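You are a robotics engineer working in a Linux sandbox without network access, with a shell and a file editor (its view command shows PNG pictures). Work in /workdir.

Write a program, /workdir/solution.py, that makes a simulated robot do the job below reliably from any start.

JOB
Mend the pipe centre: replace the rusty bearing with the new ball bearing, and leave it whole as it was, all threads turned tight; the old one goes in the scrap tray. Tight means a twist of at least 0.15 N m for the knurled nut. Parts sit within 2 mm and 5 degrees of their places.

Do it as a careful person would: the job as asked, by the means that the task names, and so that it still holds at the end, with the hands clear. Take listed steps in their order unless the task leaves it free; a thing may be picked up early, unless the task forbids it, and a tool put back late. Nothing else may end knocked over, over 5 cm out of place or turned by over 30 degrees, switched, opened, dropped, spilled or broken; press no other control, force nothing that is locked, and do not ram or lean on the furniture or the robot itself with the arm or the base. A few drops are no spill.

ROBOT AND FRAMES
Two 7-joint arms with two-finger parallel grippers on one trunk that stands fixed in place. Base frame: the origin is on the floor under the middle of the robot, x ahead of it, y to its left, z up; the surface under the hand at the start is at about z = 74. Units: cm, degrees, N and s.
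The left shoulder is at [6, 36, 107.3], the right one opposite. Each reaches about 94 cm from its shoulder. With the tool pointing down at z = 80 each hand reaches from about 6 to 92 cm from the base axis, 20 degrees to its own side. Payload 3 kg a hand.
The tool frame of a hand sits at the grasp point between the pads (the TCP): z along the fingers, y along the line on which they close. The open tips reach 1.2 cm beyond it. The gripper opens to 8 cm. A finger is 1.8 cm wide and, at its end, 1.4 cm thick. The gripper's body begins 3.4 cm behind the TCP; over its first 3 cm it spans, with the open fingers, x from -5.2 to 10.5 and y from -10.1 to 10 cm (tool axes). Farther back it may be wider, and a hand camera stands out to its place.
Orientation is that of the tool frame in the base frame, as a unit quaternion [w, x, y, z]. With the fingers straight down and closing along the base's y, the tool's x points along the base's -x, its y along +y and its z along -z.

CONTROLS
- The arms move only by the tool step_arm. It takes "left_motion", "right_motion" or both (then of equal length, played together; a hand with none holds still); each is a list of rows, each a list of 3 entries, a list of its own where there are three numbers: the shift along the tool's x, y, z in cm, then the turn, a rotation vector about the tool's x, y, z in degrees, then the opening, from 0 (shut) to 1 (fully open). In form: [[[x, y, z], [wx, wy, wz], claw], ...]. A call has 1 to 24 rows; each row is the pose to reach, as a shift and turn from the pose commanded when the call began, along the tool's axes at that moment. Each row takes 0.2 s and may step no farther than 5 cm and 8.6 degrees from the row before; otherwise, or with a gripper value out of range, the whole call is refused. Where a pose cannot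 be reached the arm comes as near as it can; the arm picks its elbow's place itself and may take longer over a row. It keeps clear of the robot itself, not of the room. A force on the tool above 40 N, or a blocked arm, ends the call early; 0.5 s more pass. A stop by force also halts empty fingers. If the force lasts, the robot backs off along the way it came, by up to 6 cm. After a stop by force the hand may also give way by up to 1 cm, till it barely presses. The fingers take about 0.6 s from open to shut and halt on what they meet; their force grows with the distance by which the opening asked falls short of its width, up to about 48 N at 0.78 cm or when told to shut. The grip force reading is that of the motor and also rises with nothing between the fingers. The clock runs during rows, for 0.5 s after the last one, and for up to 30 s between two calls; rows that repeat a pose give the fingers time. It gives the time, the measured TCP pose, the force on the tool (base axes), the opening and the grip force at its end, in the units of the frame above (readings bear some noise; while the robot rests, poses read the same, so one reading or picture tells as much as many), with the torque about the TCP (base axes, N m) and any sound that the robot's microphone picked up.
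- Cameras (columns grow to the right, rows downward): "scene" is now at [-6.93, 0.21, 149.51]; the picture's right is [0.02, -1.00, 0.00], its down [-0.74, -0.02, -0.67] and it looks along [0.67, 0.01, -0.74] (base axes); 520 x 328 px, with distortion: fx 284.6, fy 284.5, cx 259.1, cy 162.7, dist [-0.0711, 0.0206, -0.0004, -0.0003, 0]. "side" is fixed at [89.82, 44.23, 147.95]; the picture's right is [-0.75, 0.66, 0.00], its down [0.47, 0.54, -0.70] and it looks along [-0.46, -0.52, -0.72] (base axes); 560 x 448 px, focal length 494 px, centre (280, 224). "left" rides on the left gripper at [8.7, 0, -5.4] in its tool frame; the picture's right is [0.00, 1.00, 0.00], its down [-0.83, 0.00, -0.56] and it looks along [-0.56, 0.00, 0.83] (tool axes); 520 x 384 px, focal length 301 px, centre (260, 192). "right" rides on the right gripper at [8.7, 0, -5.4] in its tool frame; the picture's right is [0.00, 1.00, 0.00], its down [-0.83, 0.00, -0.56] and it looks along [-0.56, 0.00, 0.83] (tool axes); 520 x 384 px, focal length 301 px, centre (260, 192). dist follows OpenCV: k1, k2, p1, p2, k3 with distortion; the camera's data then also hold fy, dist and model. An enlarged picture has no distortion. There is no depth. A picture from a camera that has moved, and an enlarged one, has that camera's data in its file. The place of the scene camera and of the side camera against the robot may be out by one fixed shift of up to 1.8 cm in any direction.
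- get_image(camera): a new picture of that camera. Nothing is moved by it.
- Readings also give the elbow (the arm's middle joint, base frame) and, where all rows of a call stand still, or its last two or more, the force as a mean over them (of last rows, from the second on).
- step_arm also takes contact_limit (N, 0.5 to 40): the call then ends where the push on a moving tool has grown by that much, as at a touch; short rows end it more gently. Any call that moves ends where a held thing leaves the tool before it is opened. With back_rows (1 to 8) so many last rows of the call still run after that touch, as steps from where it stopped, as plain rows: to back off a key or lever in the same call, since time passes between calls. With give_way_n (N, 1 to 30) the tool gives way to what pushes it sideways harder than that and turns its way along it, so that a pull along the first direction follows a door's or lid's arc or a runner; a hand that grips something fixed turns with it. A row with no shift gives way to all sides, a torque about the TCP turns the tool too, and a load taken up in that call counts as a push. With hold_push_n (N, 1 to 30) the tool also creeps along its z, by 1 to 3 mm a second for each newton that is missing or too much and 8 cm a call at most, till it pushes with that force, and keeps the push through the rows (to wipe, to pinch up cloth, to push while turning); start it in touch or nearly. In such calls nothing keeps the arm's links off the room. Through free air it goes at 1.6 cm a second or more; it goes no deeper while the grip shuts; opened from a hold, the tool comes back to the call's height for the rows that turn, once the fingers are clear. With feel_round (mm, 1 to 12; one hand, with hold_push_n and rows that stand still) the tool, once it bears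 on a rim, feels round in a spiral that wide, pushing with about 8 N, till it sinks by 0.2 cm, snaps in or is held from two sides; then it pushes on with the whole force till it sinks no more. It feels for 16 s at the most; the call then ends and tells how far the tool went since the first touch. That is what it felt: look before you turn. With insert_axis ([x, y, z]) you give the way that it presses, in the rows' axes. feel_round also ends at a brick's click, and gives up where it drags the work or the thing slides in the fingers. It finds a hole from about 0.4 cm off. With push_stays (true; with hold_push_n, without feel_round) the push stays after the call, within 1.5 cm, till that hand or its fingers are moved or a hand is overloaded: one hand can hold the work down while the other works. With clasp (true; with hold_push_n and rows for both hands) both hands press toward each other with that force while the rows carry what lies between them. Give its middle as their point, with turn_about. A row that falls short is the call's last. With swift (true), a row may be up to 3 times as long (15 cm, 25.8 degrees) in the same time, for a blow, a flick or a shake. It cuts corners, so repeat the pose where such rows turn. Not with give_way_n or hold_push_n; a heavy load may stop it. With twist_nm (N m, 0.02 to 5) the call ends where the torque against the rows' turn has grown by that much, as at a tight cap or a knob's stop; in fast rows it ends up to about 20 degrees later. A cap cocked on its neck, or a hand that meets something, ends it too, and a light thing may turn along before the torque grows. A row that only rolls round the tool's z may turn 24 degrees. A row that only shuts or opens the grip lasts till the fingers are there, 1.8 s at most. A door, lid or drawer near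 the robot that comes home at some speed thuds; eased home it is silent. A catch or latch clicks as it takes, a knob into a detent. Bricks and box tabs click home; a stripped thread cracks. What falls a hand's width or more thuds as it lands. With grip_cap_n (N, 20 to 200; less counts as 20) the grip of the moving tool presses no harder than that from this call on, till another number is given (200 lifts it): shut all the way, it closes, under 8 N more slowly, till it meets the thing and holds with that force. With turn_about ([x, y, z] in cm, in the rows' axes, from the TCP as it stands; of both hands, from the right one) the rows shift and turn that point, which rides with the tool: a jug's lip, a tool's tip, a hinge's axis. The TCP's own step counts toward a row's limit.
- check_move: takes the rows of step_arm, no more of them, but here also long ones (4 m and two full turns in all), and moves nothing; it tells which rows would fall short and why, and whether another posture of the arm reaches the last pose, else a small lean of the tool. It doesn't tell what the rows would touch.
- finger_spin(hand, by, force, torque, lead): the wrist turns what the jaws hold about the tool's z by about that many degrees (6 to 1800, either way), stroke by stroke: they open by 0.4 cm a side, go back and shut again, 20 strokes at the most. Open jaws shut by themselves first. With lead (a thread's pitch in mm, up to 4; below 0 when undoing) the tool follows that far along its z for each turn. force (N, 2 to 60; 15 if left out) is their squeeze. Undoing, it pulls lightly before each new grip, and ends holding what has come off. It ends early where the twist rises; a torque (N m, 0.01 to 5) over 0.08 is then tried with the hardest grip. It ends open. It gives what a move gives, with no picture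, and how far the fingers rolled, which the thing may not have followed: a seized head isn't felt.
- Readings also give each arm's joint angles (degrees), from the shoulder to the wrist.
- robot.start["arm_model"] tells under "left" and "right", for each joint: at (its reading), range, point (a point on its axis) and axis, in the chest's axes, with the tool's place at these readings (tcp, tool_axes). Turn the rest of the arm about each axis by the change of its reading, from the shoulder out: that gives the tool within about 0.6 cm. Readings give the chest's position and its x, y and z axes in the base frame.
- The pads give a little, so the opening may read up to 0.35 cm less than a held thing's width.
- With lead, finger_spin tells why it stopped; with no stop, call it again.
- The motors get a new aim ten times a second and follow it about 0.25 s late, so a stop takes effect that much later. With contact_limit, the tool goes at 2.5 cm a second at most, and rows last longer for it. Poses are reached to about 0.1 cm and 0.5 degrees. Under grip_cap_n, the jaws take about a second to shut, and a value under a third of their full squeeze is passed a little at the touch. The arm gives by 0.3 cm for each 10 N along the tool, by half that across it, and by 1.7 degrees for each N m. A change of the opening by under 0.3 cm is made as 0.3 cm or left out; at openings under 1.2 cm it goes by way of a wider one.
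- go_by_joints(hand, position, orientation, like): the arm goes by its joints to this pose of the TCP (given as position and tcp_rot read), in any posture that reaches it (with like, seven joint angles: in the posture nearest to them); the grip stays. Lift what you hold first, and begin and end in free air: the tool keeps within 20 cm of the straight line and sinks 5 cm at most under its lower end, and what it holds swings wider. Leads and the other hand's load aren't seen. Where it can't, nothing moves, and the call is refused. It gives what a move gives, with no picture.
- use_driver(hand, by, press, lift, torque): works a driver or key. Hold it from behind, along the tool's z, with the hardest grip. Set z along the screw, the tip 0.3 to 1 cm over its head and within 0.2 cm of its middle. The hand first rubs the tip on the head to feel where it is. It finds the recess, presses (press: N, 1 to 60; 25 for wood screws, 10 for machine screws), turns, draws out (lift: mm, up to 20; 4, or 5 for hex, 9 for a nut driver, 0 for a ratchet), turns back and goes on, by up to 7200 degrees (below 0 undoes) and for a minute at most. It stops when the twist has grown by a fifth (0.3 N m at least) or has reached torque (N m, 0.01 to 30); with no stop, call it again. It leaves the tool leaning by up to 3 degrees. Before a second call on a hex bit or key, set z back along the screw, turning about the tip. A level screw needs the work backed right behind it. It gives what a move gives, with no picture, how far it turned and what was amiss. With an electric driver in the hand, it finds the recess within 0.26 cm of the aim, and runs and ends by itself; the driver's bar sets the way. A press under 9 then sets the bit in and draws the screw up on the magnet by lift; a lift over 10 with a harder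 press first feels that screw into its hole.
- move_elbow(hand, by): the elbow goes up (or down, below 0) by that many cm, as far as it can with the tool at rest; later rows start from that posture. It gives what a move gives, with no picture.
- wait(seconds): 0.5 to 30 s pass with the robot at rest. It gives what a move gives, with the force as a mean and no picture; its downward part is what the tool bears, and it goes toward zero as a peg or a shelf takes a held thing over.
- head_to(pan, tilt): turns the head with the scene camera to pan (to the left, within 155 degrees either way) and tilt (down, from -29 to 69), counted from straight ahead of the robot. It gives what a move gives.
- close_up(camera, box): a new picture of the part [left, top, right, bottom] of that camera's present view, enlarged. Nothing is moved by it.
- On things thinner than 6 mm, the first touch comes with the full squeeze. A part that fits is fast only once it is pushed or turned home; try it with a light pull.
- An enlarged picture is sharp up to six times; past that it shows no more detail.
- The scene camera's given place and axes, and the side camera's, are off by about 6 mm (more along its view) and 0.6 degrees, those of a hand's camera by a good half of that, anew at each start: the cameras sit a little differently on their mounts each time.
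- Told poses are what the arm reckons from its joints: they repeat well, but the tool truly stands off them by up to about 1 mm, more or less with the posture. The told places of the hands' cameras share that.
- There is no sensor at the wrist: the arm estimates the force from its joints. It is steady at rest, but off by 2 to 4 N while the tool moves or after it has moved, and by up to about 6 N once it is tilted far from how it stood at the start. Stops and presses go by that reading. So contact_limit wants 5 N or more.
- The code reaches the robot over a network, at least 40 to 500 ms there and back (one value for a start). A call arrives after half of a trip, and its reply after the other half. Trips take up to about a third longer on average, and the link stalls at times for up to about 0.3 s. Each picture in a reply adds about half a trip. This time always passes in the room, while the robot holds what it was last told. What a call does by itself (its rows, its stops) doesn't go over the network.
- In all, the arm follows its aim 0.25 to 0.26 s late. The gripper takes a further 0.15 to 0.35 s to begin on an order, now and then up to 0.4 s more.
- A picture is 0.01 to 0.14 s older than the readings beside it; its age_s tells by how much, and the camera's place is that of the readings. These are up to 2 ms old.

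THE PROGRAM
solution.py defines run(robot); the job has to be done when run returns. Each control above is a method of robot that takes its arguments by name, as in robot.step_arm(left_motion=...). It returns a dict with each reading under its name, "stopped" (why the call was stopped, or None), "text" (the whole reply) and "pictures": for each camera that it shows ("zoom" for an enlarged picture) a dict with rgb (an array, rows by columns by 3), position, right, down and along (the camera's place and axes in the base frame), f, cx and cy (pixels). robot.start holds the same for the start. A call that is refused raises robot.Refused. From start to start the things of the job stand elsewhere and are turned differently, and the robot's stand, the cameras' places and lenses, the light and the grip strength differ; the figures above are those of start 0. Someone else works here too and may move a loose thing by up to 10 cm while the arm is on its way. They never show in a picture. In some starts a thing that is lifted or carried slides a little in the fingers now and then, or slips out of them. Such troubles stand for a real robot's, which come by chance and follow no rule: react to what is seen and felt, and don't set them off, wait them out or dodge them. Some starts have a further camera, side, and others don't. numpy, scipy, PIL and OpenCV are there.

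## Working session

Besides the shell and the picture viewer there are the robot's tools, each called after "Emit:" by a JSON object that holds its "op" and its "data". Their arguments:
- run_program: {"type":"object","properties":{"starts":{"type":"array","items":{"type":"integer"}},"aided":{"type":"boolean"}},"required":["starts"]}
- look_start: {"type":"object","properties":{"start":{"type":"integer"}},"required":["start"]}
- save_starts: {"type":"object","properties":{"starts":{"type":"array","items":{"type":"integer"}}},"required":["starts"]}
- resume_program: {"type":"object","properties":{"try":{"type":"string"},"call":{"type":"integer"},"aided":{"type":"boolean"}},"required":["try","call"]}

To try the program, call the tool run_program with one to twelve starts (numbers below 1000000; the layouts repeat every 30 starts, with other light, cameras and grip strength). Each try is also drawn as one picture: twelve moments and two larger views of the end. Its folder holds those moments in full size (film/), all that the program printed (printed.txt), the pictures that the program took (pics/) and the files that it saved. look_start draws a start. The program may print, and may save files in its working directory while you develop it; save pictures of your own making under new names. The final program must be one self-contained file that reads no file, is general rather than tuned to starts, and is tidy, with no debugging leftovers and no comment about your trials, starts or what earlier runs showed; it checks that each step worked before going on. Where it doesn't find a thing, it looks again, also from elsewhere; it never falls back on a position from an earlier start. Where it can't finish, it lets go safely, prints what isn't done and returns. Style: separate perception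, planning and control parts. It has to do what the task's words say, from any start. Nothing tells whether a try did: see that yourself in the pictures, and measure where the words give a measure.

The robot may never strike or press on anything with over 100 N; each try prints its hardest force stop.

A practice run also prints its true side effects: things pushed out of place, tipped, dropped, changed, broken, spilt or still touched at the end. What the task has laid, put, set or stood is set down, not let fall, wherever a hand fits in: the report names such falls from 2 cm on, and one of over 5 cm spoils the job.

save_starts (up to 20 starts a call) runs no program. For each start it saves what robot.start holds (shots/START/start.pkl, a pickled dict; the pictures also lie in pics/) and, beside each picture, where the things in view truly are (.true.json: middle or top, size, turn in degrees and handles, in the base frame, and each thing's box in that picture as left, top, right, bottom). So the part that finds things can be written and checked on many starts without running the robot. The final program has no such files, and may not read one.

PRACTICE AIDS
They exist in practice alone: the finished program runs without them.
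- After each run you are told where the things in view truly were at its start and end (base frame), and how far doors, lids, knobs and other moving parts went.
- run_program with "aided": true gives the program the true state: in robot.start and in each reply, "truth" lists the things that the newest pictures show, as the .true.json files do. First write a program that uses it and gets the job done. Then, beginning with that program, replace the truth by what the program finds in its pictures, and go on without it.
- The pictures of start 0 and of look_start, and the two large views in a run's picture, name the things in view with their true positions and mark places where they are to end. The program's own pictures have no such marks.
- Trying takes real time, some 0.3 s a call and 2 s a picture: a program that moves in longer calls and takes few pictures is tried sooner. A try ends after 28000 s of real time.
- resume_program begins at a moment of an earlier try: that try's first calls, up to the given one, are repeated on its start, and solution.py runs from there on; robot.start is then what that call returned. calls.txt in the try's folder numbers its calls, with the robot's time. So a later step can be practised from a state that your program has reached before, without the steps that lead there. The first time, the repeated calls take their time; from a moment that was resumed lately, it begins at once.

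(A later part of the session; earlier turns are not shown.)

```bash
cd /workdir; ls; ls dev src; wc -l src/*; cat dev/build.sh; cat src/a_head.py
```

```text
__pycache__
dev
mont.py
pics
runs
shots
solution.py
src
start0
dev:
build.sh
crop.py
ds.py
e1.py
e2.py
e3.py
e4.py
e5.py
e6.py
e7.py
e8.py
ed.py
lg.sh
lib.py
probe.py
show.py
t.py
t1.py
t10.py
t11.py
t2.py
t3.py
t4.py
t5.py
t6.py
t7.py
t8.py
t9.py
wrap.py

src:
a_head.py
b_fit.py
c_scene.py
d_plan.py
e_control.py
f_job.py
  139 src/a_head.py
  215 src/b_fit.py
  196 src/c_scene.py
  286 src/d_plan.py
  234 src/e_control.py
  444 src/f_job.py
 1514 total
#!/bin/bash
cd /workdir; cat src/[a-f]_*.py > /tmp/core.py
if [ "$1" = final ]; then cp /tmp/core.py solution.py; else cat /tmp/core.py dev/wrap.py "$@" > solution.py; fi
python3 -m py_compile solution.py && wc -l solution.py
"""Mends the pipe centre: swaps its rusty bearing for the new one and closes it again.

Lengths are in cm, angles in degrees, and places in the robot's base frame.
"""
from contextlib import suppress
from dataclasses import dataclass, field, replace
from itertools import product

import cv2
import numpy as np
from scipy.optimize import least_squares, minimize
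from scipy.spatial.transform import Rotation

# ---------------------------------------------------------------------------
# The things of the job
# ---------------------------------------------------------------------------

UP = np.array([0.0, 0.0, 1.0])
TABLE = 74.0


@dataclass(frozen=True)
class Mark:
    """A circle on a face of a part."""
    radius: float
    height: float
    sign: int = 1    # 1 if it is lighter outside, else -1
    half: int = 0    # 1 if only its half nearer to the eye shows, -1 if only the other


@dataclass(frozen=True)
class Part:
    """A turned part. Heights along its axis count from its middle."""
    name: str
    profile: tuple   # corners (radius, height) of its outer shape, from foot to top
    marks: tuple
    seat: float      # its middle above the table when it is in place on the spindle
    grip: float      # where the tool holds it, above its middle
    opening: float   # how far the fingers open round it
    colour: str = "grey"
    creases: tuple = ()   # those corners that also show against the part itself
    outside: int = 0      # 1 if all around it is lighter, 0 if that may be either way
    rests: tuple = (0, 90, 180)   # the leans at which it lies still on a level floor
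    reversible: bool = False

    @property
    def radius(self):
        return max(r for r, _ in self.profile)

    @property
    def half(self):
        return self.profile[-1][1]

    def depth(self, axis):
        """How far the part reaches below its middle when its axis points this way."""
        return max(r * np.hypot(axis[0], axis[1]) - z * axis[2] for r, z in self.profile)


# The nut takes the thread only with its countersunk face down.
NUT = Part("knurled nut", ((1.19, -0.7), (1.297, -0.59), (1.297, 0.59), (1.19, 0.7)),
           (Mark(0.526, 0.7), Mark(0.62, -0.7, half=1), Mark(0.526, -0.6, half=-1)),
           seat=12.28, grip=0.65, opening=4.6, outside=1)
CONE = Part("cone head", ((2.49, -2.65), (2.49, 0.7), (1.367, 2.65)), (Mark(0.638, 2.65), Mark(1.76, -2.65)),
            seat=8.87, grip=0.7, opening=8.0, creases=(1, 2), rests=(0, 90, 120, 180))
NEW = Part("new bearing", ((1.675, -0.5), (1.74, -0.44), (1.74, 0.44), (1.675, 0.5)),
           tuple(Mark(r, z, sign) for r, sign in ((1.443, 1), (1.138, -1)) for z in (0.5, -0.5)),
           seat=9.1, grip=0.78, opening=5.6, rests=(0, 90), reversible=True)
OLD = replace(NEW, name="rusty bearing", colour="rust")


@dataclass
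class Pose:
    """Where a part is: its middle, and its axis from foot to top."""
    centre: np.ndarray
    axis: np.ndarray = field(default_factory=UP.copy)
    quality: float = 0.0

    @property
    def lean(self):
        return float(np.degrees(np.arccos(np.clip(self.axis[2], -1, 1))))

    @property
    def heading(self):
        return float(np.degrees(np.arctan2(self.axis[1], self.axis[0])))

    @property
    def overturned(self):
        return replace(self, axis=-self.axis)


@dataclass
class Box:
    """The holder, the tray or the carton, standing on the table."""
    colour: str
    size: tuple
    floor: float     # how high above the table a part lies on it or in it
    centre: np.ndarray = None
    yaw: float = 0.0

    def points(self, local):
        """Places given from the middle of the box's foot, in the base frame."""
        return np.asarray(local, float) @ turn(self.yaw * UP).T + [*self.centre, TABLE]

    def corners(self):
        return self.points(np.array([[x, y, z] for x in (-0.5, 0.5) for y in (-0.5, 0.5)
                                     for z in (0, 1)]) * self.size)

    def distance(self, place):
        """How far a place lies outside the box's footprint; below 0 inside it."""
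        local = (np.asarray(place)[..., :2] - self.centre) @ turn(self.yaw * UP)[:2, :2]
        return np.max(np.abs(local) - np.array(self.size[:2]) / 2, axis=-1)


HOLDER = Box("navy", (7.0, 9.0, 4.3), 4.3)
TRAY = Box("red", (11.0, 14.0, 2.8), 0.4)
CARTON = Box("azure", (6.0, 6.0, 2.0), 2.0)
FLOORS = (TABLE, TABLE + TRAY.floor, TABLE + CARTON.floor, TABLE + HOLDER.floor)


def unit(v):
    return v / np.maximum(np.linalg.norm(v, axis=-1, keepdims=True), 1e-9)


def turn(vector):
    """The rotation matrix of a rotation vector in degrees."""
    return Rotation.from_rotvec(np.asarray(vector, float), degrees=True).as_matrix()


def leaning(lean, heading):
    """A direction that leans from the vertical toward a heading."""
    return turn(heading * UP) @ turn([0, lean, 0]) @ UP


def frame_round(axis):
    """Three axes, as columns, of which the last is the given one."""
    first = unit(np.cross([0.0, 1.0, 0.0] if abs(axis[1]) < 0.8 else [1.0, 0.0, 0.0], axis))
    return np.column_stack([first, np.cross(axis, first), axis])
```

```bash
cd /workdir; cat src/b_fit.py; cat src/c_scene.py
```

```text
# ---------------------------------------------------------------------------
# Perception: pictures, and the outlines of parts fitted to them
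# ---------------------------------------------------------------------------

class View:
    """An undistorted picture and its camera, corrected by the error of the camera's mount."""

    def __init__(self, picture, mount=np.zeros(6)):
        self.rgb = cv2.GaussianBlur(picture["rgb"].astype(np.float32), (0, 0), 1.0)
        self.told_eye = np.array(picture["position"], float)
        self.told_axes = np.column_stack([picture[k] for k in ("right", "down", "along")])
        self.focal = float(picture["f"])
        self.middle = np.array([picture["cx"], picture["cy"]], float)
        self.size = np.array(self.rgb.shape[1::-1])
        self.remount(mount)

    def remount(self, mount):
        self.eye = self.told_eye + self.told_axes @ mount[:3]
        self.axes = self.told_axes @ turn(mount[3:])

    def project(self, points):
        local = (np.asarray(points, float) - self.eye) @ self.axes
        return self.middle + self.focal * local[..., :2] / np.maximum(local[..., 2:], 0.5)

    def on_level(self, pixels, z):
        """The points at height z that these pixels show."""
        flat = (np.asarray(pixels, float) - self.middle) / self.focal
        rays = flat @ self.axes[:, :2].T + self.axes[:, 2]
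        return self.eye + rays * (z - self.eye[2]) / np.minimum(rays[..., 2:], -0.02)

    def scale(self, point):
        """Pixels to the cm at a point."""
        return self.focal / max((point - self.eye) @ self.axes[:, 2], 0.5)

    def shows(self, pixels, margin=2):
        return np.all((pixels > margin) & (pixels < self.size - 1 - margin), axis=-1)

    def sample(self, pixels, image=None):
        """Values at a two-dimensional array of pixels."""
        return cv2.remap(self.rgb if image is None else image, pixels.astype(np.float32), None,
                         cv2.INTER_LINEAR, borderMode=cv2.BORDER_REPLICATE)


def outline(part, pose, view, spacing=0.15):
    """The part's edges that a view shows.

    Gives their points in the part's own axes, their normals in the picture, and
    the sign of the step in brightness along each normal (0 where it is unknown).
    """
    frame = frame_round(pose.axis)
    eye = (view.eye - pose.centre) @ frame
    corners = np.array(part.profile)
    sides = np.diff(corners, axis=0)
    faces = np.vstack([[0, -1], unit(np.column_stack([sides[:, 1], -sides[:, 0]])), [0, 1]])
    pieces = []

    def circle(radius, height):
        angles = np.linspace(0, 2 * np.pi, int(2 * np.pi * radius / spacing) + 6, endpoint=False)
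        radial = np.column_stack([np.cos(angles), np.sin(angles), 0 * angles])
        return radial, radius * radial + height * UP

    def add(points, tangents, outward, sign, keep):
        pieces.append([a[keep] for a in (points, tangents, outward, np.full(len(points), sign))])

    for index, (radius, height) in enumerate(corners):
        radial, points = circle(radius, height)
        below, above = (n[0] * radial + n[1] * UP for n in faces[index:index + 2])
        lit = [np.sum(n * (eye - points), axis=1) > 0 for n in (below, above)]
        add(points, np.cross(UP, radial), below + above, part.outside, lit[0] != lit[1])
        if index in part.creases:
            add(points, np.cross(UP, radial), below + above, 0, lit[0] & lit[1])
    for mark in part.marks:
        radial, points = circle(mark.radius, mark.height)
        facing = np.sign(mark.height) * unit(eye - points)[:, 2] > 0.2
        add(points, np.cross(UP, radial), radial, mark.sign, facing & (mark.half * (radial @ eye) >= 0))
    for (radius, height), side, normal in zip(corners, sides, faces[1:]):
        cosine = (radius + normal[1] / normal[0] * (height - eye[2])) / max(np.hypot(*eye[:2]), 1e-6)
        steps = np.linspace(0, 1, int(np.hypot(*side) / spacing) + 2)[1:-1, None]
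        for way in (1, -1) if abs(cosine) < 0.95 else ():
            angle = np.arctan2(eye[1], eye[0]) + way * np.arccos(cosine)
            radial = np.array([np.cos(angle), np.sin(angle), 0])
            along = side[0] * radial + side[1] * UP
            points = radius * radial + height * UP + steps * along
            add(points, along + 0 * points, radial + 0 * points, part.outside, slice(None))

    points, tangents, outward, signs = (np.concatenate(column) for column in zip(*pieces))
    across = np.cross(tangents, points - eye)
    across *= np.sign(np.sum(across * outward, axis=1, keepdims=True))
    normals = unit(across @ frame.T @ view.axes[:, :2])
    keep = view.shows(view.project(pose.centre + points @ frame.T))
    return points[keep], normals[keep], signs[keep]


def placed(points, pose):
    return pose.centre + points @ frame_round(pose.axis).T


def body(part, pose, shrink=0.0):
    """Points all round a part, drawn in toward its middle by shrink."""
    angles = np.linspace(0, 2 * np.pi, 24, endpoint=False)
    return placed(np.array([[(r - shrink) * np.cos(a), (r - shrink) * np.sin(a), z - np.clip(z, -shrink, shrink)]
                            for r, z in part.profile for a in angles]), pose)


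def edge_step(inner, outer, signs):
    """How clearly colours step from inner to outer in the expected way."""
    change = outer - inner
    return np.where(signs == 0, np.sqrt(np.mean(change ** 2, axis=-1)), signs * change.mean(axis=-1))


def snap(view, part, pose, reach):
    """Slides the outline over the picture, at the part's height, to where it fits best."""
    points, normals, signs = outline(part, pose, view, spacing=0.3)
    if len(points) < 12:
        return replace(pose, quality=0.0)
    scale = view.scale(pose.centre)
    gap = max(1.5, 0.08 * scale)
    span = np.arange(-np.floor(reach * scale / gap), np.floor(reach * scale / gap) + 1) * gap
    shifts = np.stack(np.meshgrid(span, span), axis=-1).reshape(-1, 1, 2)
    pixels = view.project(placed(points, pose)) + shifts
    inner, outer, before, after = (view.sample(pixels + way * gap * direction)
                                   for direction in (normals, normals[:, ::-1] * [1, -1]) for way in (-1, 1))
    steps = edge_step(inner, outer, signs) - edge_step(before, after, 0)
    scores = np.clip(steps / (np.mean(inner + outer, axis=-1) + 20) / 0.12, -1, 1).mean(axis=1)
    best = np.argmax(scores)
    centre = view.on_level(view.project(pose.centre) + shifts[best, 0], pose.centre[2])
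    return Pose(centre, pose.axis, float(scores[best]))


def match(view, part, pose, reach):
    """Looks for the picture's edges within reach pixels of the outline.

    Gives the outline's points and normals, the edges found, and which of them are clear.
    """
    points, normals, signs = outline(part, pose, view)
    if len(points) == 0:
        return points, normals, normals, np.zeros(0, bool)
    pixels = view.project(placed(points, pose))
    offsets = np.arange(-np.ceil(reach) - 2, np.ceil(reach) + 3)
    strips = pixels[:, None] + offsets[:, None] * normals[:, None]
    along = normals[:, None, ::-1] * [1, -1]
    colours = sum(view.sample(strips + k * along) for k in (-2, 0, 2)) / 3
    steps = edge_step(colours[:, :-2], colours[:, 2:], signs[:, None])
    peaks = (steps[:, 1:-1] >= steps[:, :-2]) & (steps[:, 1:-1] >= steps[:, 2:])
    nearness = np.exp(-(offsets[2:-2] / reach) ** 2)
    best = np.argmax(peaks * np.sqrt(np.maximum(steps[:, 1:-1], 0)) * nearness, axis=1)
    rows = np.arange(len(best))
    before, peak, after = (steps[rows, best + k] for k in range(3))
    fine = np.clip(0.5 * (after - before) / np.maximum(2 * peak - before - after, 1e-6), -0.5, 0.5)
    edges = pixels + (offsets[best + 2] + fine)[:, None] * normals
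    clear = peaks[rows, best] & (peak > 1.5 + 0.025 * colours[rows, best + 2].mean(axis=-1))
    return points, normals, edges, clear


def fit(views, part, arrange, spread, reach=0.25):
    """Finds the unknowns for which the part's outline lies on the edges in all views.

    arrange(unknowns) gives the part's pose; spread tells how large each unknown may be.
    Gives the unknowns and the share of the outline that is borne out.
    """
    spread = np.asarray(spread, float)
    unknowns = np.zeros(len(spread))

    def misses(pose, matches):
        return np.concatenate([np.sum((view.project(placed(points, pose)) - edges) * normals, axis=1)
                               for view, (points, normals, edges, _) in zip(views, matches)])

    for share in (1.0, 0.6, 0.3, 0.15, 0.0):
        pose = arrange(unknowns)
        reaches = [max(2.0, share * reach * view.scale(pose.centre)) for view in views]
        matches = [match(view, part, pose, r) for view, r in zip(views, reaches)]
        clear = np.concatenate([m[3] for m in matches])
        if clear.sum() < 10:
            return unknowns, 0.0

        def residuals(scaled, noise=0.25 * max(reaches)):
            miss = misses(arrange(scaled * spread), matches)[clear] / noise
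            return np.concatenate([0.4 * np.sign(miss) * np.sqrt(np.log1p(miss ** 2)), scaled])

        unknowns = least_squares(residuals, unknowns / spread, max_nfev=12).x * spread
    return unknowns, float(np.mean(clear & (np.abs(misses(arrange(unknowns), matches)) < 1.3)))


def refine(views, part, guess, shift=(1.0, 1.0, 0.01), lean=0.01, reach=0.25):
    """The pose near a guess that fits the views; shift and lean tell how far it may differ."""
    frame = frame_round(guess.axis)

    def arrange(unknowns):
        return Pose(guess.centre + unknowns[:3], turn(frame[:, :2] @ unknowns[3:]) @ guess.axis)

    unknowns, quality = fit(views, part, arrange, [*shift, lean, lean], reach)
    return replace(arrange(unknowns), quality=quality)


def calibrate(views, part, guess):
    """Finds a hand camera's mount error, and the place of an upright part seen from all round."""
    sightings = [refine([view], part, snap(view, part, guess, 1.2), (1.0, 1.0, 0.5)) for view in views]
    seen = [view.project(pose.centre) for view, pose in zip(views, sightings)]
    spread = np.array([0.25, 0.25, 0.5, 0.3, 0.3, 0.3, 2.0, 2.0])

    def arrange(unknowns):
        for view in views:
            view.remount(unknowns[:6])
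        return Pose(guess.centre + [*unknowns[6:], 0])

    def residuals(scaled):
        centre = arrange(scaled * spread).centre
        return np.concatenate([(view.project(centre) - pixel) / 3 for view, pixel in zip(views, seen)]
                              + [scaled])

    rough = least_squares(residuals, np.zeros(8), loss="soft_l1").x * spread
    step, quality = fit(views, part, lambda step: arrange(rough + step), spread, 0.15)
    return (rough + step)[:6], replace(arrange(rough + step), quality=quality)


# ---------------------------------------------------------------------------
# Perception: colours, boxes and the search for parts
# ---------------------------------------------------------------------------

# Logarithms of red and of blue over green, less those of the table's mat.
COLOURS = {"mat": (0.0, 0.0), "grey": (0.14, 0.15), "navy": (-0.14, 0.33), "azure": (-0.43, 0.38),
           "red": (1.13, 0.04), "rust": (0.6, -0.16), "brass": (0.3, -0.6)}


def tones(view):
    """For each pixel: red over green, blue over green and brightness, as logarithms."""
    logs = np.log(view.rgb + 4)
    return np.dstack([logs[..., 0] - logs[..., 1], logs[..., 2] - logs[..., 1], logs.mean(axis=2)])


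def mat_tone(view):
    """The tone of the table's mat, in a view that it fills for the most part."""
    pixels = tones(view)[::3, ::3].reshape(-1, 3)
    tone = np.median(pixels[pixels[:, :2].sum(axis=1) < np.percentile(pixels[:, :2].sum(axis=1), 60)], axis=0)
    return np.median(pixels[np.linalg.norm(pixels[:, :2] - tone[:2], axis=1) < 0.08], axis=0)


def colour_masks(view, mat):
    """Sorts the pixels by colour. Light grey ones also count as white."""
    relative = tones(view) - mat
    nearest = np.argmin([np.linalg.norm(relative[..., :2] - c, axis=2) for c in COLOURS.values()], axis=0)
    masks = {name: (nearest == index).astype(np.uint8) for index, name in enumerate(COLOURS)}
    masks["white"] = masks["grey"] & (relative[..., 2] > 0.2)
    return masks


def opened(mask, size):
    return cv2.morphologyEx(mask, cv2.MORPH_OPEN, np.ones((size, size), np.uint8))


def patches(mask):
    """The pixels of each patch in a mask, the largest patch first."""
    count, labels, stats, _ = cv2.connectedComponentsWithStats(mask)
    order = 1 + np.argsort(-stats[1:count, cv2.CC_STAT_AREA])
    return [np.argwhere(labels == label)[:, ::-1] for label in order[:8]]


def silhouette(view, points):
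    mask = np.zeros(view.rgb.shape[:2], np.uint8)
    hull = cv2.convexHull(np.round(16 * np.clip(view.project(points), -3000, 3000)).astype(np.int32))
    return cv2.fillConvexPoly(mask, hull, 1, shift=4)


def ground_outline(view, pixels):
    """The outline on the table that lies under or behind these pixels."""
    return cv2.convexHull(view.on_level(pixels, TABLE)[:, :2].astype(np.float32))[:, 0]


def depth_in(polygon, place):
    """How far a place lies inside a polygon; below 0 outside it."""
    return cv2.pointPolygonTest(polygon, (float(place[0]), float(place[1])), True)


def find_box(view, masks, box, allowed):
    """The box's place and turn, from the patch of its colour that it explains best."""
    best, best_share = None, 0.5
    for pixels in patches(opened(masks[box.colour], 3))[:5]:
        middle = view.on_level(pixels.mean(axis=0), TABLE + 0.6 * box.size[2])
        if len(pixels) < 0.25 * box.size[0] * box.size[1] * view.scale(middle) ** 2 or not allowed(middle):
            continue
        patch = np.zeros(view.rgb.shape[:2], np.uint8)
        patch[pixels[:, 1], pixels[:, 0]] = 1
        gain = patch.astype(np.float32) - masks["mat"]

        def moved(step):
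            return replace(box, centre=middle[:2] + step[:2], yaw=10 * step[2])

        def loss(step):
            return -cv2.sumElems(gain * silhouette(view, moved(step).corners()))[0] / len(pixels)

        start = min((np.array([0, 0, yaw / 10]) for yaw in range(-90, 90, 15)), key=loss)
        result = minimize(loss, start, method="Nelder-Mead", options={
            "initial_simplex": start + np.vstack([np.zeros(3), np.eye(3)]), "xatol": 0.05, "maxfev": 120})
        if -result.fun > best_share:
            best, best_share = moved(result.x), -result.fun
    return best


def resting(part, place, floor, lean=0, heading=0):
    """The part's pose as it touches a floor at a place."""
    axis = leaning(lean, heading)
    return Pose(np.array([*place[:2], floor + part.depth(axis)]), axis)


def colour_share(view, mask, part, pose):
    """How much of the part's picture lies in a colour's mask."""
    inside = silhouette(view, body(part, pose)) > 0
    return float(mask[inside].mean()) if inside.any() else 0.0


def looks_smooth(view, part, pose):
    """Whether the part's picture is free of edges other than its own."""
    scale = view.scale(pose.centre)
    inside = silhouette(view, body(part, pose))
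    for x, y in view.project(placed(outline(part, pose, view, spacing=0.05)[0], pose)):
        cv2.circle(inside, (int(x), int(y)), int(max(3, 0.15 * scale)), 0, -1)
    slopes = np.hypot(*np.gradient(np.log(view.rgb.mean(axis=2) + 15))) * scale
    return inside.any() and np.mean(slopes[inside > 0] > 1) < 0.22


def righted(part, pose):
    """The same pose, with its axis upward if the part is alike from both ends."""
    return pose.overturned if part.reversible and pose.axis[2] < 0 else pose


def recognise(view, mask, part, rounds, reach, possible):
    """The part's pose in a close view, or None.

    rounds holds lists of guesses, the likeliest list first; a good fit ends the search.
    possible(part, pose) tells whether the part could rest like that.
    """
    fits = []
    for guesses in rounds:
        snapped = sorted((snap(view, part, guess, reach) for guess in guesses), key=lambda p: -p.quality)
        for guess in snapped[:4]:
            pose = refine([view], part, guess, (0.5, 0.5, 0.3), 8.0, 0.3)
            if (pose.quality > 0.45 and possible(part, pose) and colour_share(view, mask, part, pose) > 0.2
                    and (part is not CONE or looks_smooth(view, part, pose))):
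                fits.append(righted(part, pose))
        if any(pose.quality > (0.66 if part is CONE else 0.72) for pose in fits):
            break
    return max(fits, key=lambda pose: pose.quality, default=None)


def loose_guesses(view, part, pose, floors):
    """Rounds of guesses for a loose part that shows near a pose: as it is, flat, on its side, propped up."""
    def guesses(leans, step):
        poses = [resting(part, pose.centre, floor, lean, heading) for floor in floors for lean in leans
                 for heading in range(0, 360 if lean % 180 else 1, step)]
        return [replace(p, centre=view.on_level(view.project(pose.centre), p.centre[2])) for p in poses]

    flat = [lean for lean in part.rests if lean % 180 == 0]
    sideways = [guesses([lean], 15) for lean in part.rests if lean not in flat]
    return [[pose], guesses(flat, 360), *sideways, guesses((22, 50), 45), guesses((130, 158), 45)]


def either_way(part, pose, fit_from, doubt=0.0):
    """The result of fit_from(pose), or, for the nut, that for its other way up if this fits better.

    By doubt the fit with the nut's top face upward has to be the better one.
    """
    if part is not NUT:
        return fit_from(pose)
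    ways = [(fit_from(pose), 0.03), (fit_from(pose.overturned), 0.0)]
    return max(ways, key=lambda way: way[0].quality + way[1] - doubt * (way[0].lean < 10))[0]


def settled(view, part, pose, floors):
    """A more exact pose for a part that evidently rests on one of these floors, with nothing to prop it."""
    lean = min(part.rests, key=lambda rest: abs(rest - pose.lean))
    rest = min((resting(part, pose.centre, floor, lean, pose.heading) for floor in floors),
               key=lambda guess: abs(guess.centre[2] - pose.centre[2]))
    if abs(lean - pose.lean) > 8 or abs(rest.centre[2] - pose.centre[2]) > 0.6:
        return pose

    def fit_from(guess):
        def arrange(unknowns):
            return Pose(guess.centre + [*unknowns[:2], 0], turn(unknowns[2] * UP) @ guess.axis)

        unknowns, quality = fit([view], part, arrange, (1.0, 1.0, 5.0), 0.12)
        return replace(arrange(unknowns), quality=quality)

    rest.centre = view.on_level(view.project(pose.centre), rest.centre[2])
    better = either_way(part, rest, fit_from)
    return better if better.quality > pose.quality - 0.15 else pose


def spot(view, mask, part, bench):
    """Places in a wide view where the part may be, as standing poses, the likeliest first."""
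    mask = mask.copy()
    for points in bench.known_bodies(part):
        mask[silhouette(view, points) > 0] = 0
    seeds = np.argwhere(mask)[:, ::-1]
    found = []
    for level in FLOORS:
        cells, counts = np.unique(np.round(view.on_level(seeds, level + part.half)[:, :2] / 2),
                                  axis=0, return_counts=True)
        for place, count in zip(2 * cells, counts):
            pose = resting(part, place, level)
            if count > 0.4 * view.scale(pose.centre) ** 2 and level in bench.floors(place):
                pose = snap(view, part, pose, 1.3)
                share = colour_share(view, mask, part, pose)
                if share > 0.15:
                    found.append(replace(pose, quality=pose.quality + min(share, 0.4)))
    best = []
    for pose in sorted(found, key=lambda pose: -pose.quality):
        if all(np.linalg.norm(pose.centre[:2] - other.centre[:2]) > part.radius + 2 for other in best):
            best.append(pose)
    return best
```

```bash
cd /workdir; cat src/d_plan.py; cat src/e_control.py
```

```text
# ---------------------------------------------------------------------------
# Planning: where things are, and how a hand gets at them
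# ---------------------------------------------------------------------------

STUD_TIP = TABLE + 12.6
STUD_RADIUS = 0.85
NUT_FREE = TABLE + 13.2  # the nut's middle where its thread begins
SKY = TABLE + 14.7       # hands and their loads travel above this height
PITCH = 0.15
LEAFLET_SLOPE, LEAFLET_HEIGHT = 2.75, 27.0
FINGER_TIP = 1.2
TILTS = tuple(range(-60, 21, 5))   # the hand's tilts that keep its body and camera off the table
GRASP_TILTS = (-55, -45, -30, -15, 0, 10, 20)
CAMERA_PLACE = np.array([8.7, 0.0, -5.4])
SHOULDERS = {"left": np.array([6.0, 36.0]), "right": np.array([6.0, -36.0])}
REACH = 78.5             # from a shoulder, with the tool pointing down near the table
CELL, MAP_CORNER, MAP_SHAPE = 0.25, np.array([0.0, -80.0]), (640, 480)


def pointing_down(yaw=0.0, tilt=0.0):
    """The tool's axes. At yaw 0 its camera is on the robot's side; a tilt above 0 lowers the camera."""
    return turn(yaw * UP) @ np.diag([-1.0, 1.0, -1.0]) @ turn([0, -tilt, 0])


def block(xs, ys, zs):
    """Points all through a block, given by its spans."""
    spans = [np.linspace(a, b, int(abs(b - a) / 0.7) + 2) for a, b in (xs, ys, zs)]
    return np.stack(np.meshgrid(*spans), axis=-1).reshape(-1, 3)


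def hand_shape(opening):
    """Points of a hand in its tool frame: fingers, body, camera and wrist."""
    inner = opening / 2
    finger = np.vstack([block((-0.9, 0.9), (inner, inner + 1.4), (FINGER_TIP, -1.0)),
                        block((-1.1, 1.1), (inner + 0.3, inner + 2.2), (-1.0, -2.0)),
                        block((-1.2, 1.2), (inner + 0.3, inner + 3.0), (-2.0, -3.4))])
    body = [block((-3.6, 3.4), (-10.2, 10.2), (z, z)) for z in (-3.2, -6.0, -10.0)]
    wrist = [block((-6.0, 6.0), (-6.0, 6.0), (z, z)) for z in (-11.0, -16.0, -22.0)]
    return np.vstack([finger, finger * [1, -1, 1], *body, *wrist,
                      block((7.0, 12.0), (-2.0, 2.0), (-3.6, -9.0))])


def by_cost(ranked):
    return [choice for cost, choice in sorted(ranked, key=lambda pair: pair[0]) if np.isfinite(cost)]


def in_reach(side, place):
    return np.linalg.norm(place[:2] - SHOULDERS[side]) < REACH


def toward(side, place, z):
    """The point at height z that is nearest to a place and within an arm's easy reach."""
    offset = place[:2] - SHOULDERS[side]
    length = np.clip(np.linalg.norm(offset), 33.0, REACH - 0.15 * max(z - 90, 0))
    return np.array([*(SHOULDERS[side] + length * unit(offset)), z])


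class Bench:
    """What is known of the table and of the things on it."""

    def __init__(self, table, leaflet, holder):
        self.table, self.leaflet = table, leaflet
        self.boxes = {HOLDER.colour: holder}
        self.poses = {}

    @property
    def spindle(self):
        return self.boxes[HOLDER.colour].centre

    def seat(self, part):
        return Pose(np.array([*self.spindle, TABLE + part.seat]))

    def on_spindle(self, pose):
        return np.linalg.norm(pose.centre[:2] - self.spindle) < 0.8

    def along_spindle(self, part):
        """The poses that a part may have between its seat and the spindle's tip."""
        return [Pose(np.array([*self.spindle, z]))
                for z in np.arange(TABLE + part.seat, STUD_TIP + part.half + 0.2, 0.2)]

    def open_ground(self, place):
        return depth_in(self.table, place) > 0 > depth_in(self.leaflet, place)

    def floor(self, place):
        return TABLE + max([box.floor for box in self.boxes.values() if box.distance(place) < 0], default=0)

    def floors(self, place, doubt=2.0):
        """The surfaces that may lie under a place that is only roughly known."""
        if not self.open_ground(place):
            return set()
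        levels = {TABLE + box.floor for box in self.boxes.values() if box.distance(place) < doubt}
        covered = any(box.distance(place) < -doubt for box in self.boxes.values())
        return levels if covered else levels | {TABLE}

    def in_tray(self, pose):
        tray = self.boxes.get(TRAY.colour)
        return tray is not None and tray.distance(pose.centre) < -1.5 and pose.centre[2] < TABLE + 2.0

    def fixture_height(self, places):
        """How high the holder, its lugs and the bare spindle stand above the table at these places."""
        holder = self.boxes[HOLDER.colour]
        lugs = replace(holder, size=(3.0, 13.8, 1.2))
        from_axis = np.linalg.norm(places[..., :2] - self.spindle, axis=-1)
        return np.max([box.size[2] * (box.distance(places) < 0) for box in (holder, lugs)]
                      + [(OLD.seat - OLD.half) * (from_axis < OLD.radius),
                         (STUD_TIP - TABLE) * (from_axis < STUD_RADIUS)], axis=0)

    def possible(self, part, pose):
        """Whether a part could rest in this pose."""
        if self.on_spindle(pose):
            return TABLE + part.seat - 0.5 < pose.centre[2] < STUD_TIP + part.half + 0.6
        core = body(part, pose, shrink=0.7)
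        foot = pose.centre[2] - part.depth(pose.axis)
        return (np.all(core[:, 2] > TABLE - 0.3 + self.fixture_height(core))
                and foot < max(self.floors(pose.centre, part.radius + 2), default=0) + 0.8)

    def known_bodies(self, without):
        """Points round each of the things that might be taken for a part."""
        axis = Pose(np.array([*self.spindle, TABLE + HOLDER.floor]))
        spindle = [body(OLD, axis), body(OLD, self.seat(OLD)), [[*self.spindle, STUD_TIP + 0.5]]]
        leaflet = np.column_stack([self.leaflet, np.full(len(self.leaflet), TABLE)])
        return ([np.vstack(spindle), np.vstack([leaflet, leaflet - [0.7, 0, 0]])]
                + [body(part, pose, -0.2) for part, pose in self.poses.items() if part is not without])

    def heights(self, without):
        """A map of how high everything but one part stands."""
        x, y = np.meshgrid(*(MAP_CORNER[k] + CELL * np.arange(MAP_SHAPE[1 - k]) for k in (0, 1)))
        places = np.dstack([x, y])
        behind = cv2.fillConvexPoly(np.zeros(MAP_SHAPE, np.uint8),
                                    np.round((self.leaflet - MAP_CORNER) / CELL).astype(np.int32), 1)
        layers = [self.fixture_height(places),
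                  np.minimum(np.cumsum(behind, axis=1) * behind * CELL * LEAFLET_SLOPE, LEAFLET_HEIGHT)]
        for box in self.boxes.values():
            distance = box.distance(places)
            layers.append(np.where(distance < -0.8, box.floor, box.size[2]) * (distance < 0))
        for part, pose in self.poses.items():
            if part is not without:
                radius = part.radius if pose.lean < 10 else np.hypot(part.radius, part.half)
                top = pose.centre[2] + part.depth(-pose.axis) - TABLE
                layers.append(top * (np.linalg.norm(places - pose.centre[:2], axis=2) < radius))
        return (TABLE + np.max(layers, axis=0)).astype(np.float32)

    def crowding(self, without):
        """A function that tells how tight it is for some points: 0 if free, infinite if they touch."""
        heights = self.heights(without)
        maps = [(cv2.dilate(heights, cv2.getStructuringElement(cv2.MORPH_ELLIPSE, (size, size))), cost)
                for size, cost in ((3, np.inf), (7, 60.0), (15, 25.0))]

        def cost_of(points):
            column, row = np.clip(np.round((points[:, :2] - MAP_CORNER) / CELL).astype(int),
                                  0, np.array(MAP_SHAPE[::-1]) - 1).T
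            return next((cost for grown, cost in maps if np.any(points[:, 2] < grown[row, column])), 0.0)

        return cost_of

    def room_at(self, place, part):
        """How far a place is from the nearest thing but this part."""
        return min([box.distance(place) for box in self.boxes.values()]
                   + [np.linalg.norm(place[:2] - pose.centre[:2]) - other.radius
                      for other, pose in self.poses.items() if other is not part]
                   + [-depth_in(self.leaflet, place), depth_in(self.table, place) - 2])

    def waits_well(self, part, side):
        """Whether a part stands upright on the table, out of the way and within an arm's reach."""
        pose = self.poses[part]
        return pose.lean < 5 and self.room_at(pose.centre, part) > 5 and in_reach(side, pose.centre)

    def free_spots(self, part, sides):
        """Places on the bare table where a part can wait within reach of these arms, the best first."""
        ranked = []
        for place in np.mgrid[-28:-7:2.0, -36:37:2.0].reshape(2, -1).T + self.spindle:
            room = self.room_at(place, part)
            stretch = max(np.linalg.norm(place - SHOULDERS[side]) for side in sides)
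            if room > 6.5 and place[0] > 32 and stretch < REACH - 2:
                ranked.append((np.linalg.norm(place - self.spindle) + 2 * max(0, 12 - room)
                               + 2 * max(0, stretch - (REACH - 15)), place))
        return by_cost(ranked)


@dataclass
class Target:
    """A pose of the tool at a part, and how far the fingers open there."""
    position: np.ndarray
    yaw: float
    tilt: float
    opening: float

    @property
    def axes(self):
        return pointing_down(self.yaw, self.tilt)

    def hand_points(self):
        return self.position + hand_shape(self.opening) @ self.axes.T

    def raised_to(self, z):
        return replace(self, position=np.array([*self.position[:2], z]))

    def clear_of(self, floor):
        """The same, but high enough for the finger tips to stay off a floor."""
        tips = FINGER_TIP * np.cos(np.radians(self.tilt)) + 0.9 * abs(np.sin(np.radians(self.tilt)))
        return self.raised_to(max(self.position[2], floor + tips + 0.08))


def plan_calibration(bench, side):
    """Poses from which a hand's camera sees the nut on the spindle from all round."""
    crowding = bench.crowding(NUT)
    inward = 1 if side == "right" else -1
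    low = SKY + FINGER_TIP
    targets = [Target(toward(side, bench.spindle, z), inward * yaw, 0, 8.0)
               for z, yaw in ((SKY + 7, 0), (low, -75), (low, 180), (low, 90), (low, 0))]
    return [target for target in targets if np.isfinite(crowding(target.hand_points()))]


def plan_looks(bench, part, pose):
    """Poses above a part from which the hand's camera has a free sight of it, the best first."""
    crowding = bench.crowding(part)
    ranked = []
    for yaw in range(-135, 181, 45):
        target = Target(pose.centre, yaw, 0, part.opening).raised_to(SKY + FINGER_TIP)
        sight = np.linspace(pose.centre, target.position + target.axes @ CAMERA_PLACE, 40)
        hidden = not bench.on_spindle(pose) and crowding(sight) > 50
        ranked.append((crowding(target.hand_points()) / 2 + 100 * hidden + 0.3 * abs(yaw), target))
    return by_cost(ranked)


def lean_left(axis):
    """How near to upright a part can be set down that has this axis in the tool frame."""
    lean = np.degrees(np.arctan2(axis[0], -axis[2]))
    return max(0.0, lean + TILTS[0] + 5, -lean - TILTS[-1])


def plan_grasps(bench, part, pose):
    """Ways to take a part across its diameter without touching anything else, the best first.

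    A part that is not upright is taken with a tilt that helps to stand it up.
    """
    if bench.on_spindle(pose) and abs(pose.axis[2]) > 0.97:
        return [Target(pose.centre + part.grip * UP, 0, 0, part.opening)]
    crowding = bench.crowding(part)
    floor = pose.centre[2] - part.depth(pose.axis)
    yaws = [(pose.heading + way + 180) % 360 - 180 for way in (0, 180)]
    waist = pose.centre + np.mean([z for r, z in part.profile if r == part.radius]) * pose.axis
    if abs(pose.axis[2]) > 0.94:
        yaws += range(-165, 181, 15)
    point = pose.centre + part.grip * UP if pose.lean < 20 else waist + 0.3 * UP
    ranked = []
    for yaw, tilt, opening in product(yaws, GRASP_TILTS, (part.opening, 2 * part.radius + 0.9)):
        target = Target(point, yaw, tilt, opening).clear_of(floor)
        axis = pose.axis @ target.axes
        turning = min(map(lean_left, (axis, -axis) if part.reversible else (axis,)))
        cost = 3 * abs(tilt) if pose.lean < 20 else 0.7 * abs(tilt) + 4 * turning
        cost += 0.15 * abs(yaw) + 5 * (part.opening - opening) + 300 * max(abs(axis[1]) - 0.05, 0)
        ranked.append((cost + crowding(target.hand_points()), target))
    return by_cost(ranked)


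def resting_target(part, held, place, floor, yaw, tilt):
    """The tool's pose at which a held part touches a floor; held is its pose in the tool frame."""
    axes = pointing_down(yaw, tilt)
    centre = np.array([*place[:2], floor + part.depth(axes @ held.axis)])
    return Target(centre - axes @ held.centre, yaw, tilt, part.opening).clear_of(floor)


def plan_set_downs(bench, part, held, place):
    """Ways to set a held part down at a place, the best first: nearly upright, else on its side."""
    crowding = bench.crowding(part)
    floor = bench.floor(place)
    ranked = []
    for yaw, tilt in product(range(-150, 181, 30), TILTS):
        target = resting_target(part, held, place, floor, yaw, tilt)
        lean = righted(part, Pose(place, target.axes @ held.axis)).lean
        cost = 3 * lean if lean < 33 else 200 + 8 * abs(lean - 90)
        ranked.append((cost + abs(tilt) + 0.1 * abs(yaw) + crowding(target.hand_points()), target))
    return by_cost(ranked)


def plan_mounting(bench, part, held):
    """The tool's axes and position at which a held part stands upright in its place on the spindle."""
    axes = pointing_down()
    axis = axes @ held.axis
    if Pose(held.centre, axis).lean > 2.0:
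        axes = turn(np.degrees(np.cross(axis, UP))) @ axes
    centre = np.array([*bench.spindle, NUT_FREE]) if part is NUT else bench.seat(part).centre
    return centre - axes @ held.centre, axes


# ---------------------------------------------------------------------------
# Control: cameras and arms
# ---------------------------------------------------------------------------

WRIST_MIDDLE = -45.0     # the middle of the last joint's range
PARKED = {"left": np.array([42.0, 42.0, 105.0]), "right": np.array([42.0, -42.0, 105.0])}
LOOKOUT = TABLE + 30.0   # a hand at this height passes over the leaflet


class Trouble(Exception):
    """A step went wrong in a way that another attempt may put right."""


class Failure(Exception):
    """The job cannot be finished."""


class Camera:
    """A camera that is fixed, or rides on an arm."""

    def __init__(self, robot, name, picture, arm=None):
        self.robot, self.name, self.arm = robot, name, arm
        self.mount, self.mat = np.zeros(6), None
        self.model = View(picture)
        position, axes = self.carrier()
        self.offset, self.heading = (self.model.eye - position) @ axes, axes.T @ self.model.axes

    def carrier(self):
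        return (self.arm.position, self.arm.axes) if self.arm else (np.zeros(3), np.eye(3))

    def enlarge(self, corner, size):
        box = [int(round(v)) for v in (*corner, *(corner + size))]
        return self.robot.close_up(camera=self.name, box=box)["pictures"]["zoom"]

    def close(self, point, half):
        """An enlarged view that reaches half cm above and below a point."""
        position, axes = self.carrier()
        model = self.model
        model.eye, model.axes = position + axes @ self.offset, axes @ self.heading
        size = model.size * np.clip(2 * half * model.scale(point) / model.size[1], 1 / 6, 1)
        corner = np.clip(model.project(point) - size / 2, 0, model.size - size)
        return View(self.enlarge(corner, size), self.mount)

    def wide(self):
        """All that a hand's camera sees, but for the rows that show the fingers."""
        picture = self.enlarge(np.zeros(2), self.model.size)
        return View({**picture, "rgb": picture["rgb"][:int(0.71 * self.model.size[1])]}, self.mount)

    def colours(self, view):
        """The view's colour masks. The camera's first view tells it the colour of the mat."""
        if self.mat is None:
            self.mat = mat_tone(view)
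        return colour_masks(view, self.mat)


class Arm:
    """One arm with its gripper and camera."""

    def __init__(self, robot, side):
        self.robot, self.side = robot, side
        self.read(robot.start)
        self.opening = min(self.width, 8.0)
        self.load = None     # the part in the fingers
        self.held = None     # its pose in the tool frame
        self.posture = list(robot.start[f"{side}_joint angles"])
        self.camera = Camera(robot, side, robot.start["pictures"][side], self)

    def read(self, reply):
        w, *xyz = reply[f"{self.side}_tcp_rot"]
        self.axes = Rotation.from_quat([*xyz, w]).as_matrix()
        self.position = np.array(reply[f"{self.side}_position"], float)
        self.width = reply[f"{self.side}_gripper_width"]
        self.torque = reply[f"{self.side}_wrist_torque"][2]
        self.wrist = reply[f"{self.side}_joint angles"][6]
        self.elbow = np.array(reply[f"{self.side}_elbow"], float)
        return reply

    def order(self, control, **arguments):
        try:
            return self.read(getattr(self.robot, control)(**arguments))
        except self.robot.Refused as refusal:
            raise Trouble(f"the {self.side} arm refused a move: {refusal}") from None

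    def step(self, rows, **options):
        """Plays rows of shift and turn. Tells whether a touch ended them."""
        motion = [[[float(v) for v in shift], [float(v) for v in rotation], self.opening / 8]
                  for shift, rotation in rows]
        stopped = self.order("step_arm", **{f"{self.side}_motion": motion}, **options)["stopped"] or ""
        if self.load and stopped:
            self.order("wait", seconds=1.0)
        if self.load and not self.grips(self.load):
            part, self.load = self.load, None
            raise Trouble(f"the {part.name} slipped out of the fingers")
        return bool(stopped) and "left the tool" not in stopped

    def grips(self, part):
        return abs(self.width - 2 * part.radius + 0.1) < 0.35

    def set_opening(self, opening):
        if opening != self.opening:
            self.opening, self.load = opening, None
            self.step([(np.zeros(3), np.zeros(3))], grip_cap_n=200)

    def swing_to(self, position, axes):
        """The turn about the vertical to a pose, the way round that suits the wrist, and its angle there."""
        inward = 1 if self.side == "right" else -1
        there, here = (np.degrees(np.arctan2(*(p[:2] - SHOULDERS[self.side])[::-1]))
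                       for p in (position, self.position))
        short = np.degrees(np.arctan2(axes[1, 1], axes[0, 1]) - np.arctan2(self.axes[1, 1], self.axes[0, 1]))
        ways = [(swing, self.wrist + inward * (there - here - swing))
                for swing in (short - 360, short, short + 360)]
        return min(ways, key=lambda way: abs(way[1] - WRIST_MIDDLE) + 0.05 * abs(way[0]))

    def rows_to(self, position, axes, pace, turn_pace=8.0):
        swing = self.swing_to(position, axes)[0]
        rest = Rotation.from_matrix(self.axes.T @ turn(-swing * UP) @ axes).as_rotvec(degrees=True)
        shift = (position - self.position) @ self.axes
        count = int(max(np.linalg.norm(shift) / pace, (abs(swing) + np.linalg.norm(rest)) / turn_pace)) + 1
        turns = [self.axes.T @ turn(swing * k / count * UP) @ self.axes @ turn(rest * k / count)
                 for k in range(1, count + 1)]
        return [(shift * k / count, Rotation.from_matrix(rotation).as_rotvec(degrees=True))
                for k, rotation in enumerate(turns, 1)]

    def glide(self, position, axes=None, pace=3.0, touch=None):
        """Moves straight to a pose, by pace cm a row. Tells whether a touch of that many N ended it."""
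        axes = self.axes if axes is None else axes
        for _ in range(8):
            rows = self.rows_to(position, axes, pace)
            if self.step(rows[:22], **({"contact_limit": touch} if touch else {})):
                if touch:
                    return True
                raise Trouble(f"the {self.side} arm met something on its way")
            if len(rows) <= 22 and np.linalg.norm(position - self.position) < 0.6:
                return False
        raise Trouble(f"the {self.side} arm does not get where it should")

    def descend(self, position, axes, beyond, pace=0.4):
        """Goes down to a pose and so far beyond it, the last stretch slowly. Tells whether a touch ended it."""
        if self.position[2] > position[2] + 1.2 and self.glide(position + 0.8 * UP, axes, pace, touch=10):
            return True
        return self.glide(position - beyond * UP, axes, pace=0.15, touch=10)

    def reaches(self, target):
        """Whether the arm gets to a target from where it is, and over it."""
        if abs(self.swing_to(target.position, target.axes)[1] - WRIST_MIDDLE) > 150:
            return False
        above = target.raised_to(max(target.position[2], self.travel_height(target.axes))).position
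        rows = self.rows_to(above, target.axes, 30.0, 60.0)
        rows.append(((target.position - self.position) @ self.axes, rows[-1][1]))
        motion, last = [], np.zeros(3)
        for shift, rotation in rows:
            last = min(rotation, rotation - 360 * unit(rotation), key=lambda way: np.linalg.norm(way - last))
            motion.append([shift.tolist(), last.tolist(), self.opening / 8])
        return "fall short" not in self.robot.check_move(**{f"{self.side}_motion": motion})["text"]

    def first_reachable(self, targets):
        for target in targets[:25]:
            if self.reaches(target):
                return target
        raise Trouble(f"the {self.side} hand finds no free way there")

    def load_pose(self):
        return Pose(self.position + self.axes @ self.held.centre, self.axes @ self.held.axis)

    def holds_upright(self):
        """Whether the held part stands upright while the tool points down."""
        return righted(self.load, Pose(self.position, pointing_down() @ self.held.axis)).lean < 6

    def travel_height(self, axes):
        """How high the tool has to be for the hand and its load to pass over the spindle."""
        lowest = (hand_shape(8.0) @ axes.T)[:, 2].min()
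        if self.load:
            lowest = min(lowest, (axes @ self.held.centre)[2] - self.load.depth(axes @ self.held.axis))
        return SKY - lowest

    def rise(self, z):
        if self.position[2] < z - 0.3:
            self.glide(np.array([*self.position[:2], z]), pace=1.0)

    def travel(self, position, axes):
        """Goes to a pose that is above a place: up if need be, across, and down as far as asked."""
        near = np.linalg.norm(position[:2] - self.position[:2]) < 1.5 and np.trace(axes.T @ self.axes) > 2.98
        if near:
            self.glide(np.array([*position[:2], max(position[2], self.position[2])]), axes)
        else:
            height = max(self.travel_height(self.axes), self.travel_height(axes))
            self.rise(height)
            self.glide(np.array([*position[:2], max(position[2], height)]), axes)
        if self.position[2] > position[2] + 0.3 and self.glide(position, pace=0.5, touch=12):
            raise Trouble(f"the {self.side} hand came down on something")

    def over(self, place, axes):
        """Goes to the height of travel over a place."""
        self.travel(np.array([*place[:2], self.travel_height(axes)]), axes)

    def park(self):
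        """Takes the hand to its own side, and the elbow out of the head's sight."""
        if np.linalg.norm(self.position - PARKED[self.side]) < 2:
            return
        self.rise(SKY + 6)
        self.travel(PARKED[self.side], pointing_down())
        if abs(self.elbow[1] - SHOULDERS[self.side][1]) > 10 and not self.load:
            with suppress(Trouble):
                self.order("go_by_joints", hand=self.side, position=self.position.tolist(),
                           orientation=[0.0, 0.0, 1.0, 0.0], like=self.posture)

    def spin(self, degrees, force):
        """Turns the nut in the fingers along its thread, till that many degrees or a stop."""
        way = np.sign(degrees)
        for _ in range(10):
            reply = self.order("finger_spin", hand=self.side, by=float(way * min(abs(degrees), 1800)),
                               force=force, lead=float(way * 10 * PITCH))
            degrees -= reply["fingers rolled"]
            if reply["stopped"] or way * degrees < 30:
                break
        self.opening = self.width

    def twist(self):
        """Turns what the fingers hold clockwise till it resists, lets go, and gives the twist in N m."""
        self.set_opening(0.0)
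        at_rest = self.torque
        for _ in range(12):
            self.step([(np.zeros(3), 1.5 * UP), (np.zeros(3), 3.0 * UP)])
            if self.torque - at_rest > 0.4:
                break
        loaded = self.torque
        self.set_opening(NUT.opening)
        return loaded - self.torque

    def feel_round(self):
        """Feels for the way down with a part that bears on a rim."""
        self.step([(np.zeros(3), np.zeros(3))] * 2, hold_push_n=10, feel_round=3)
```

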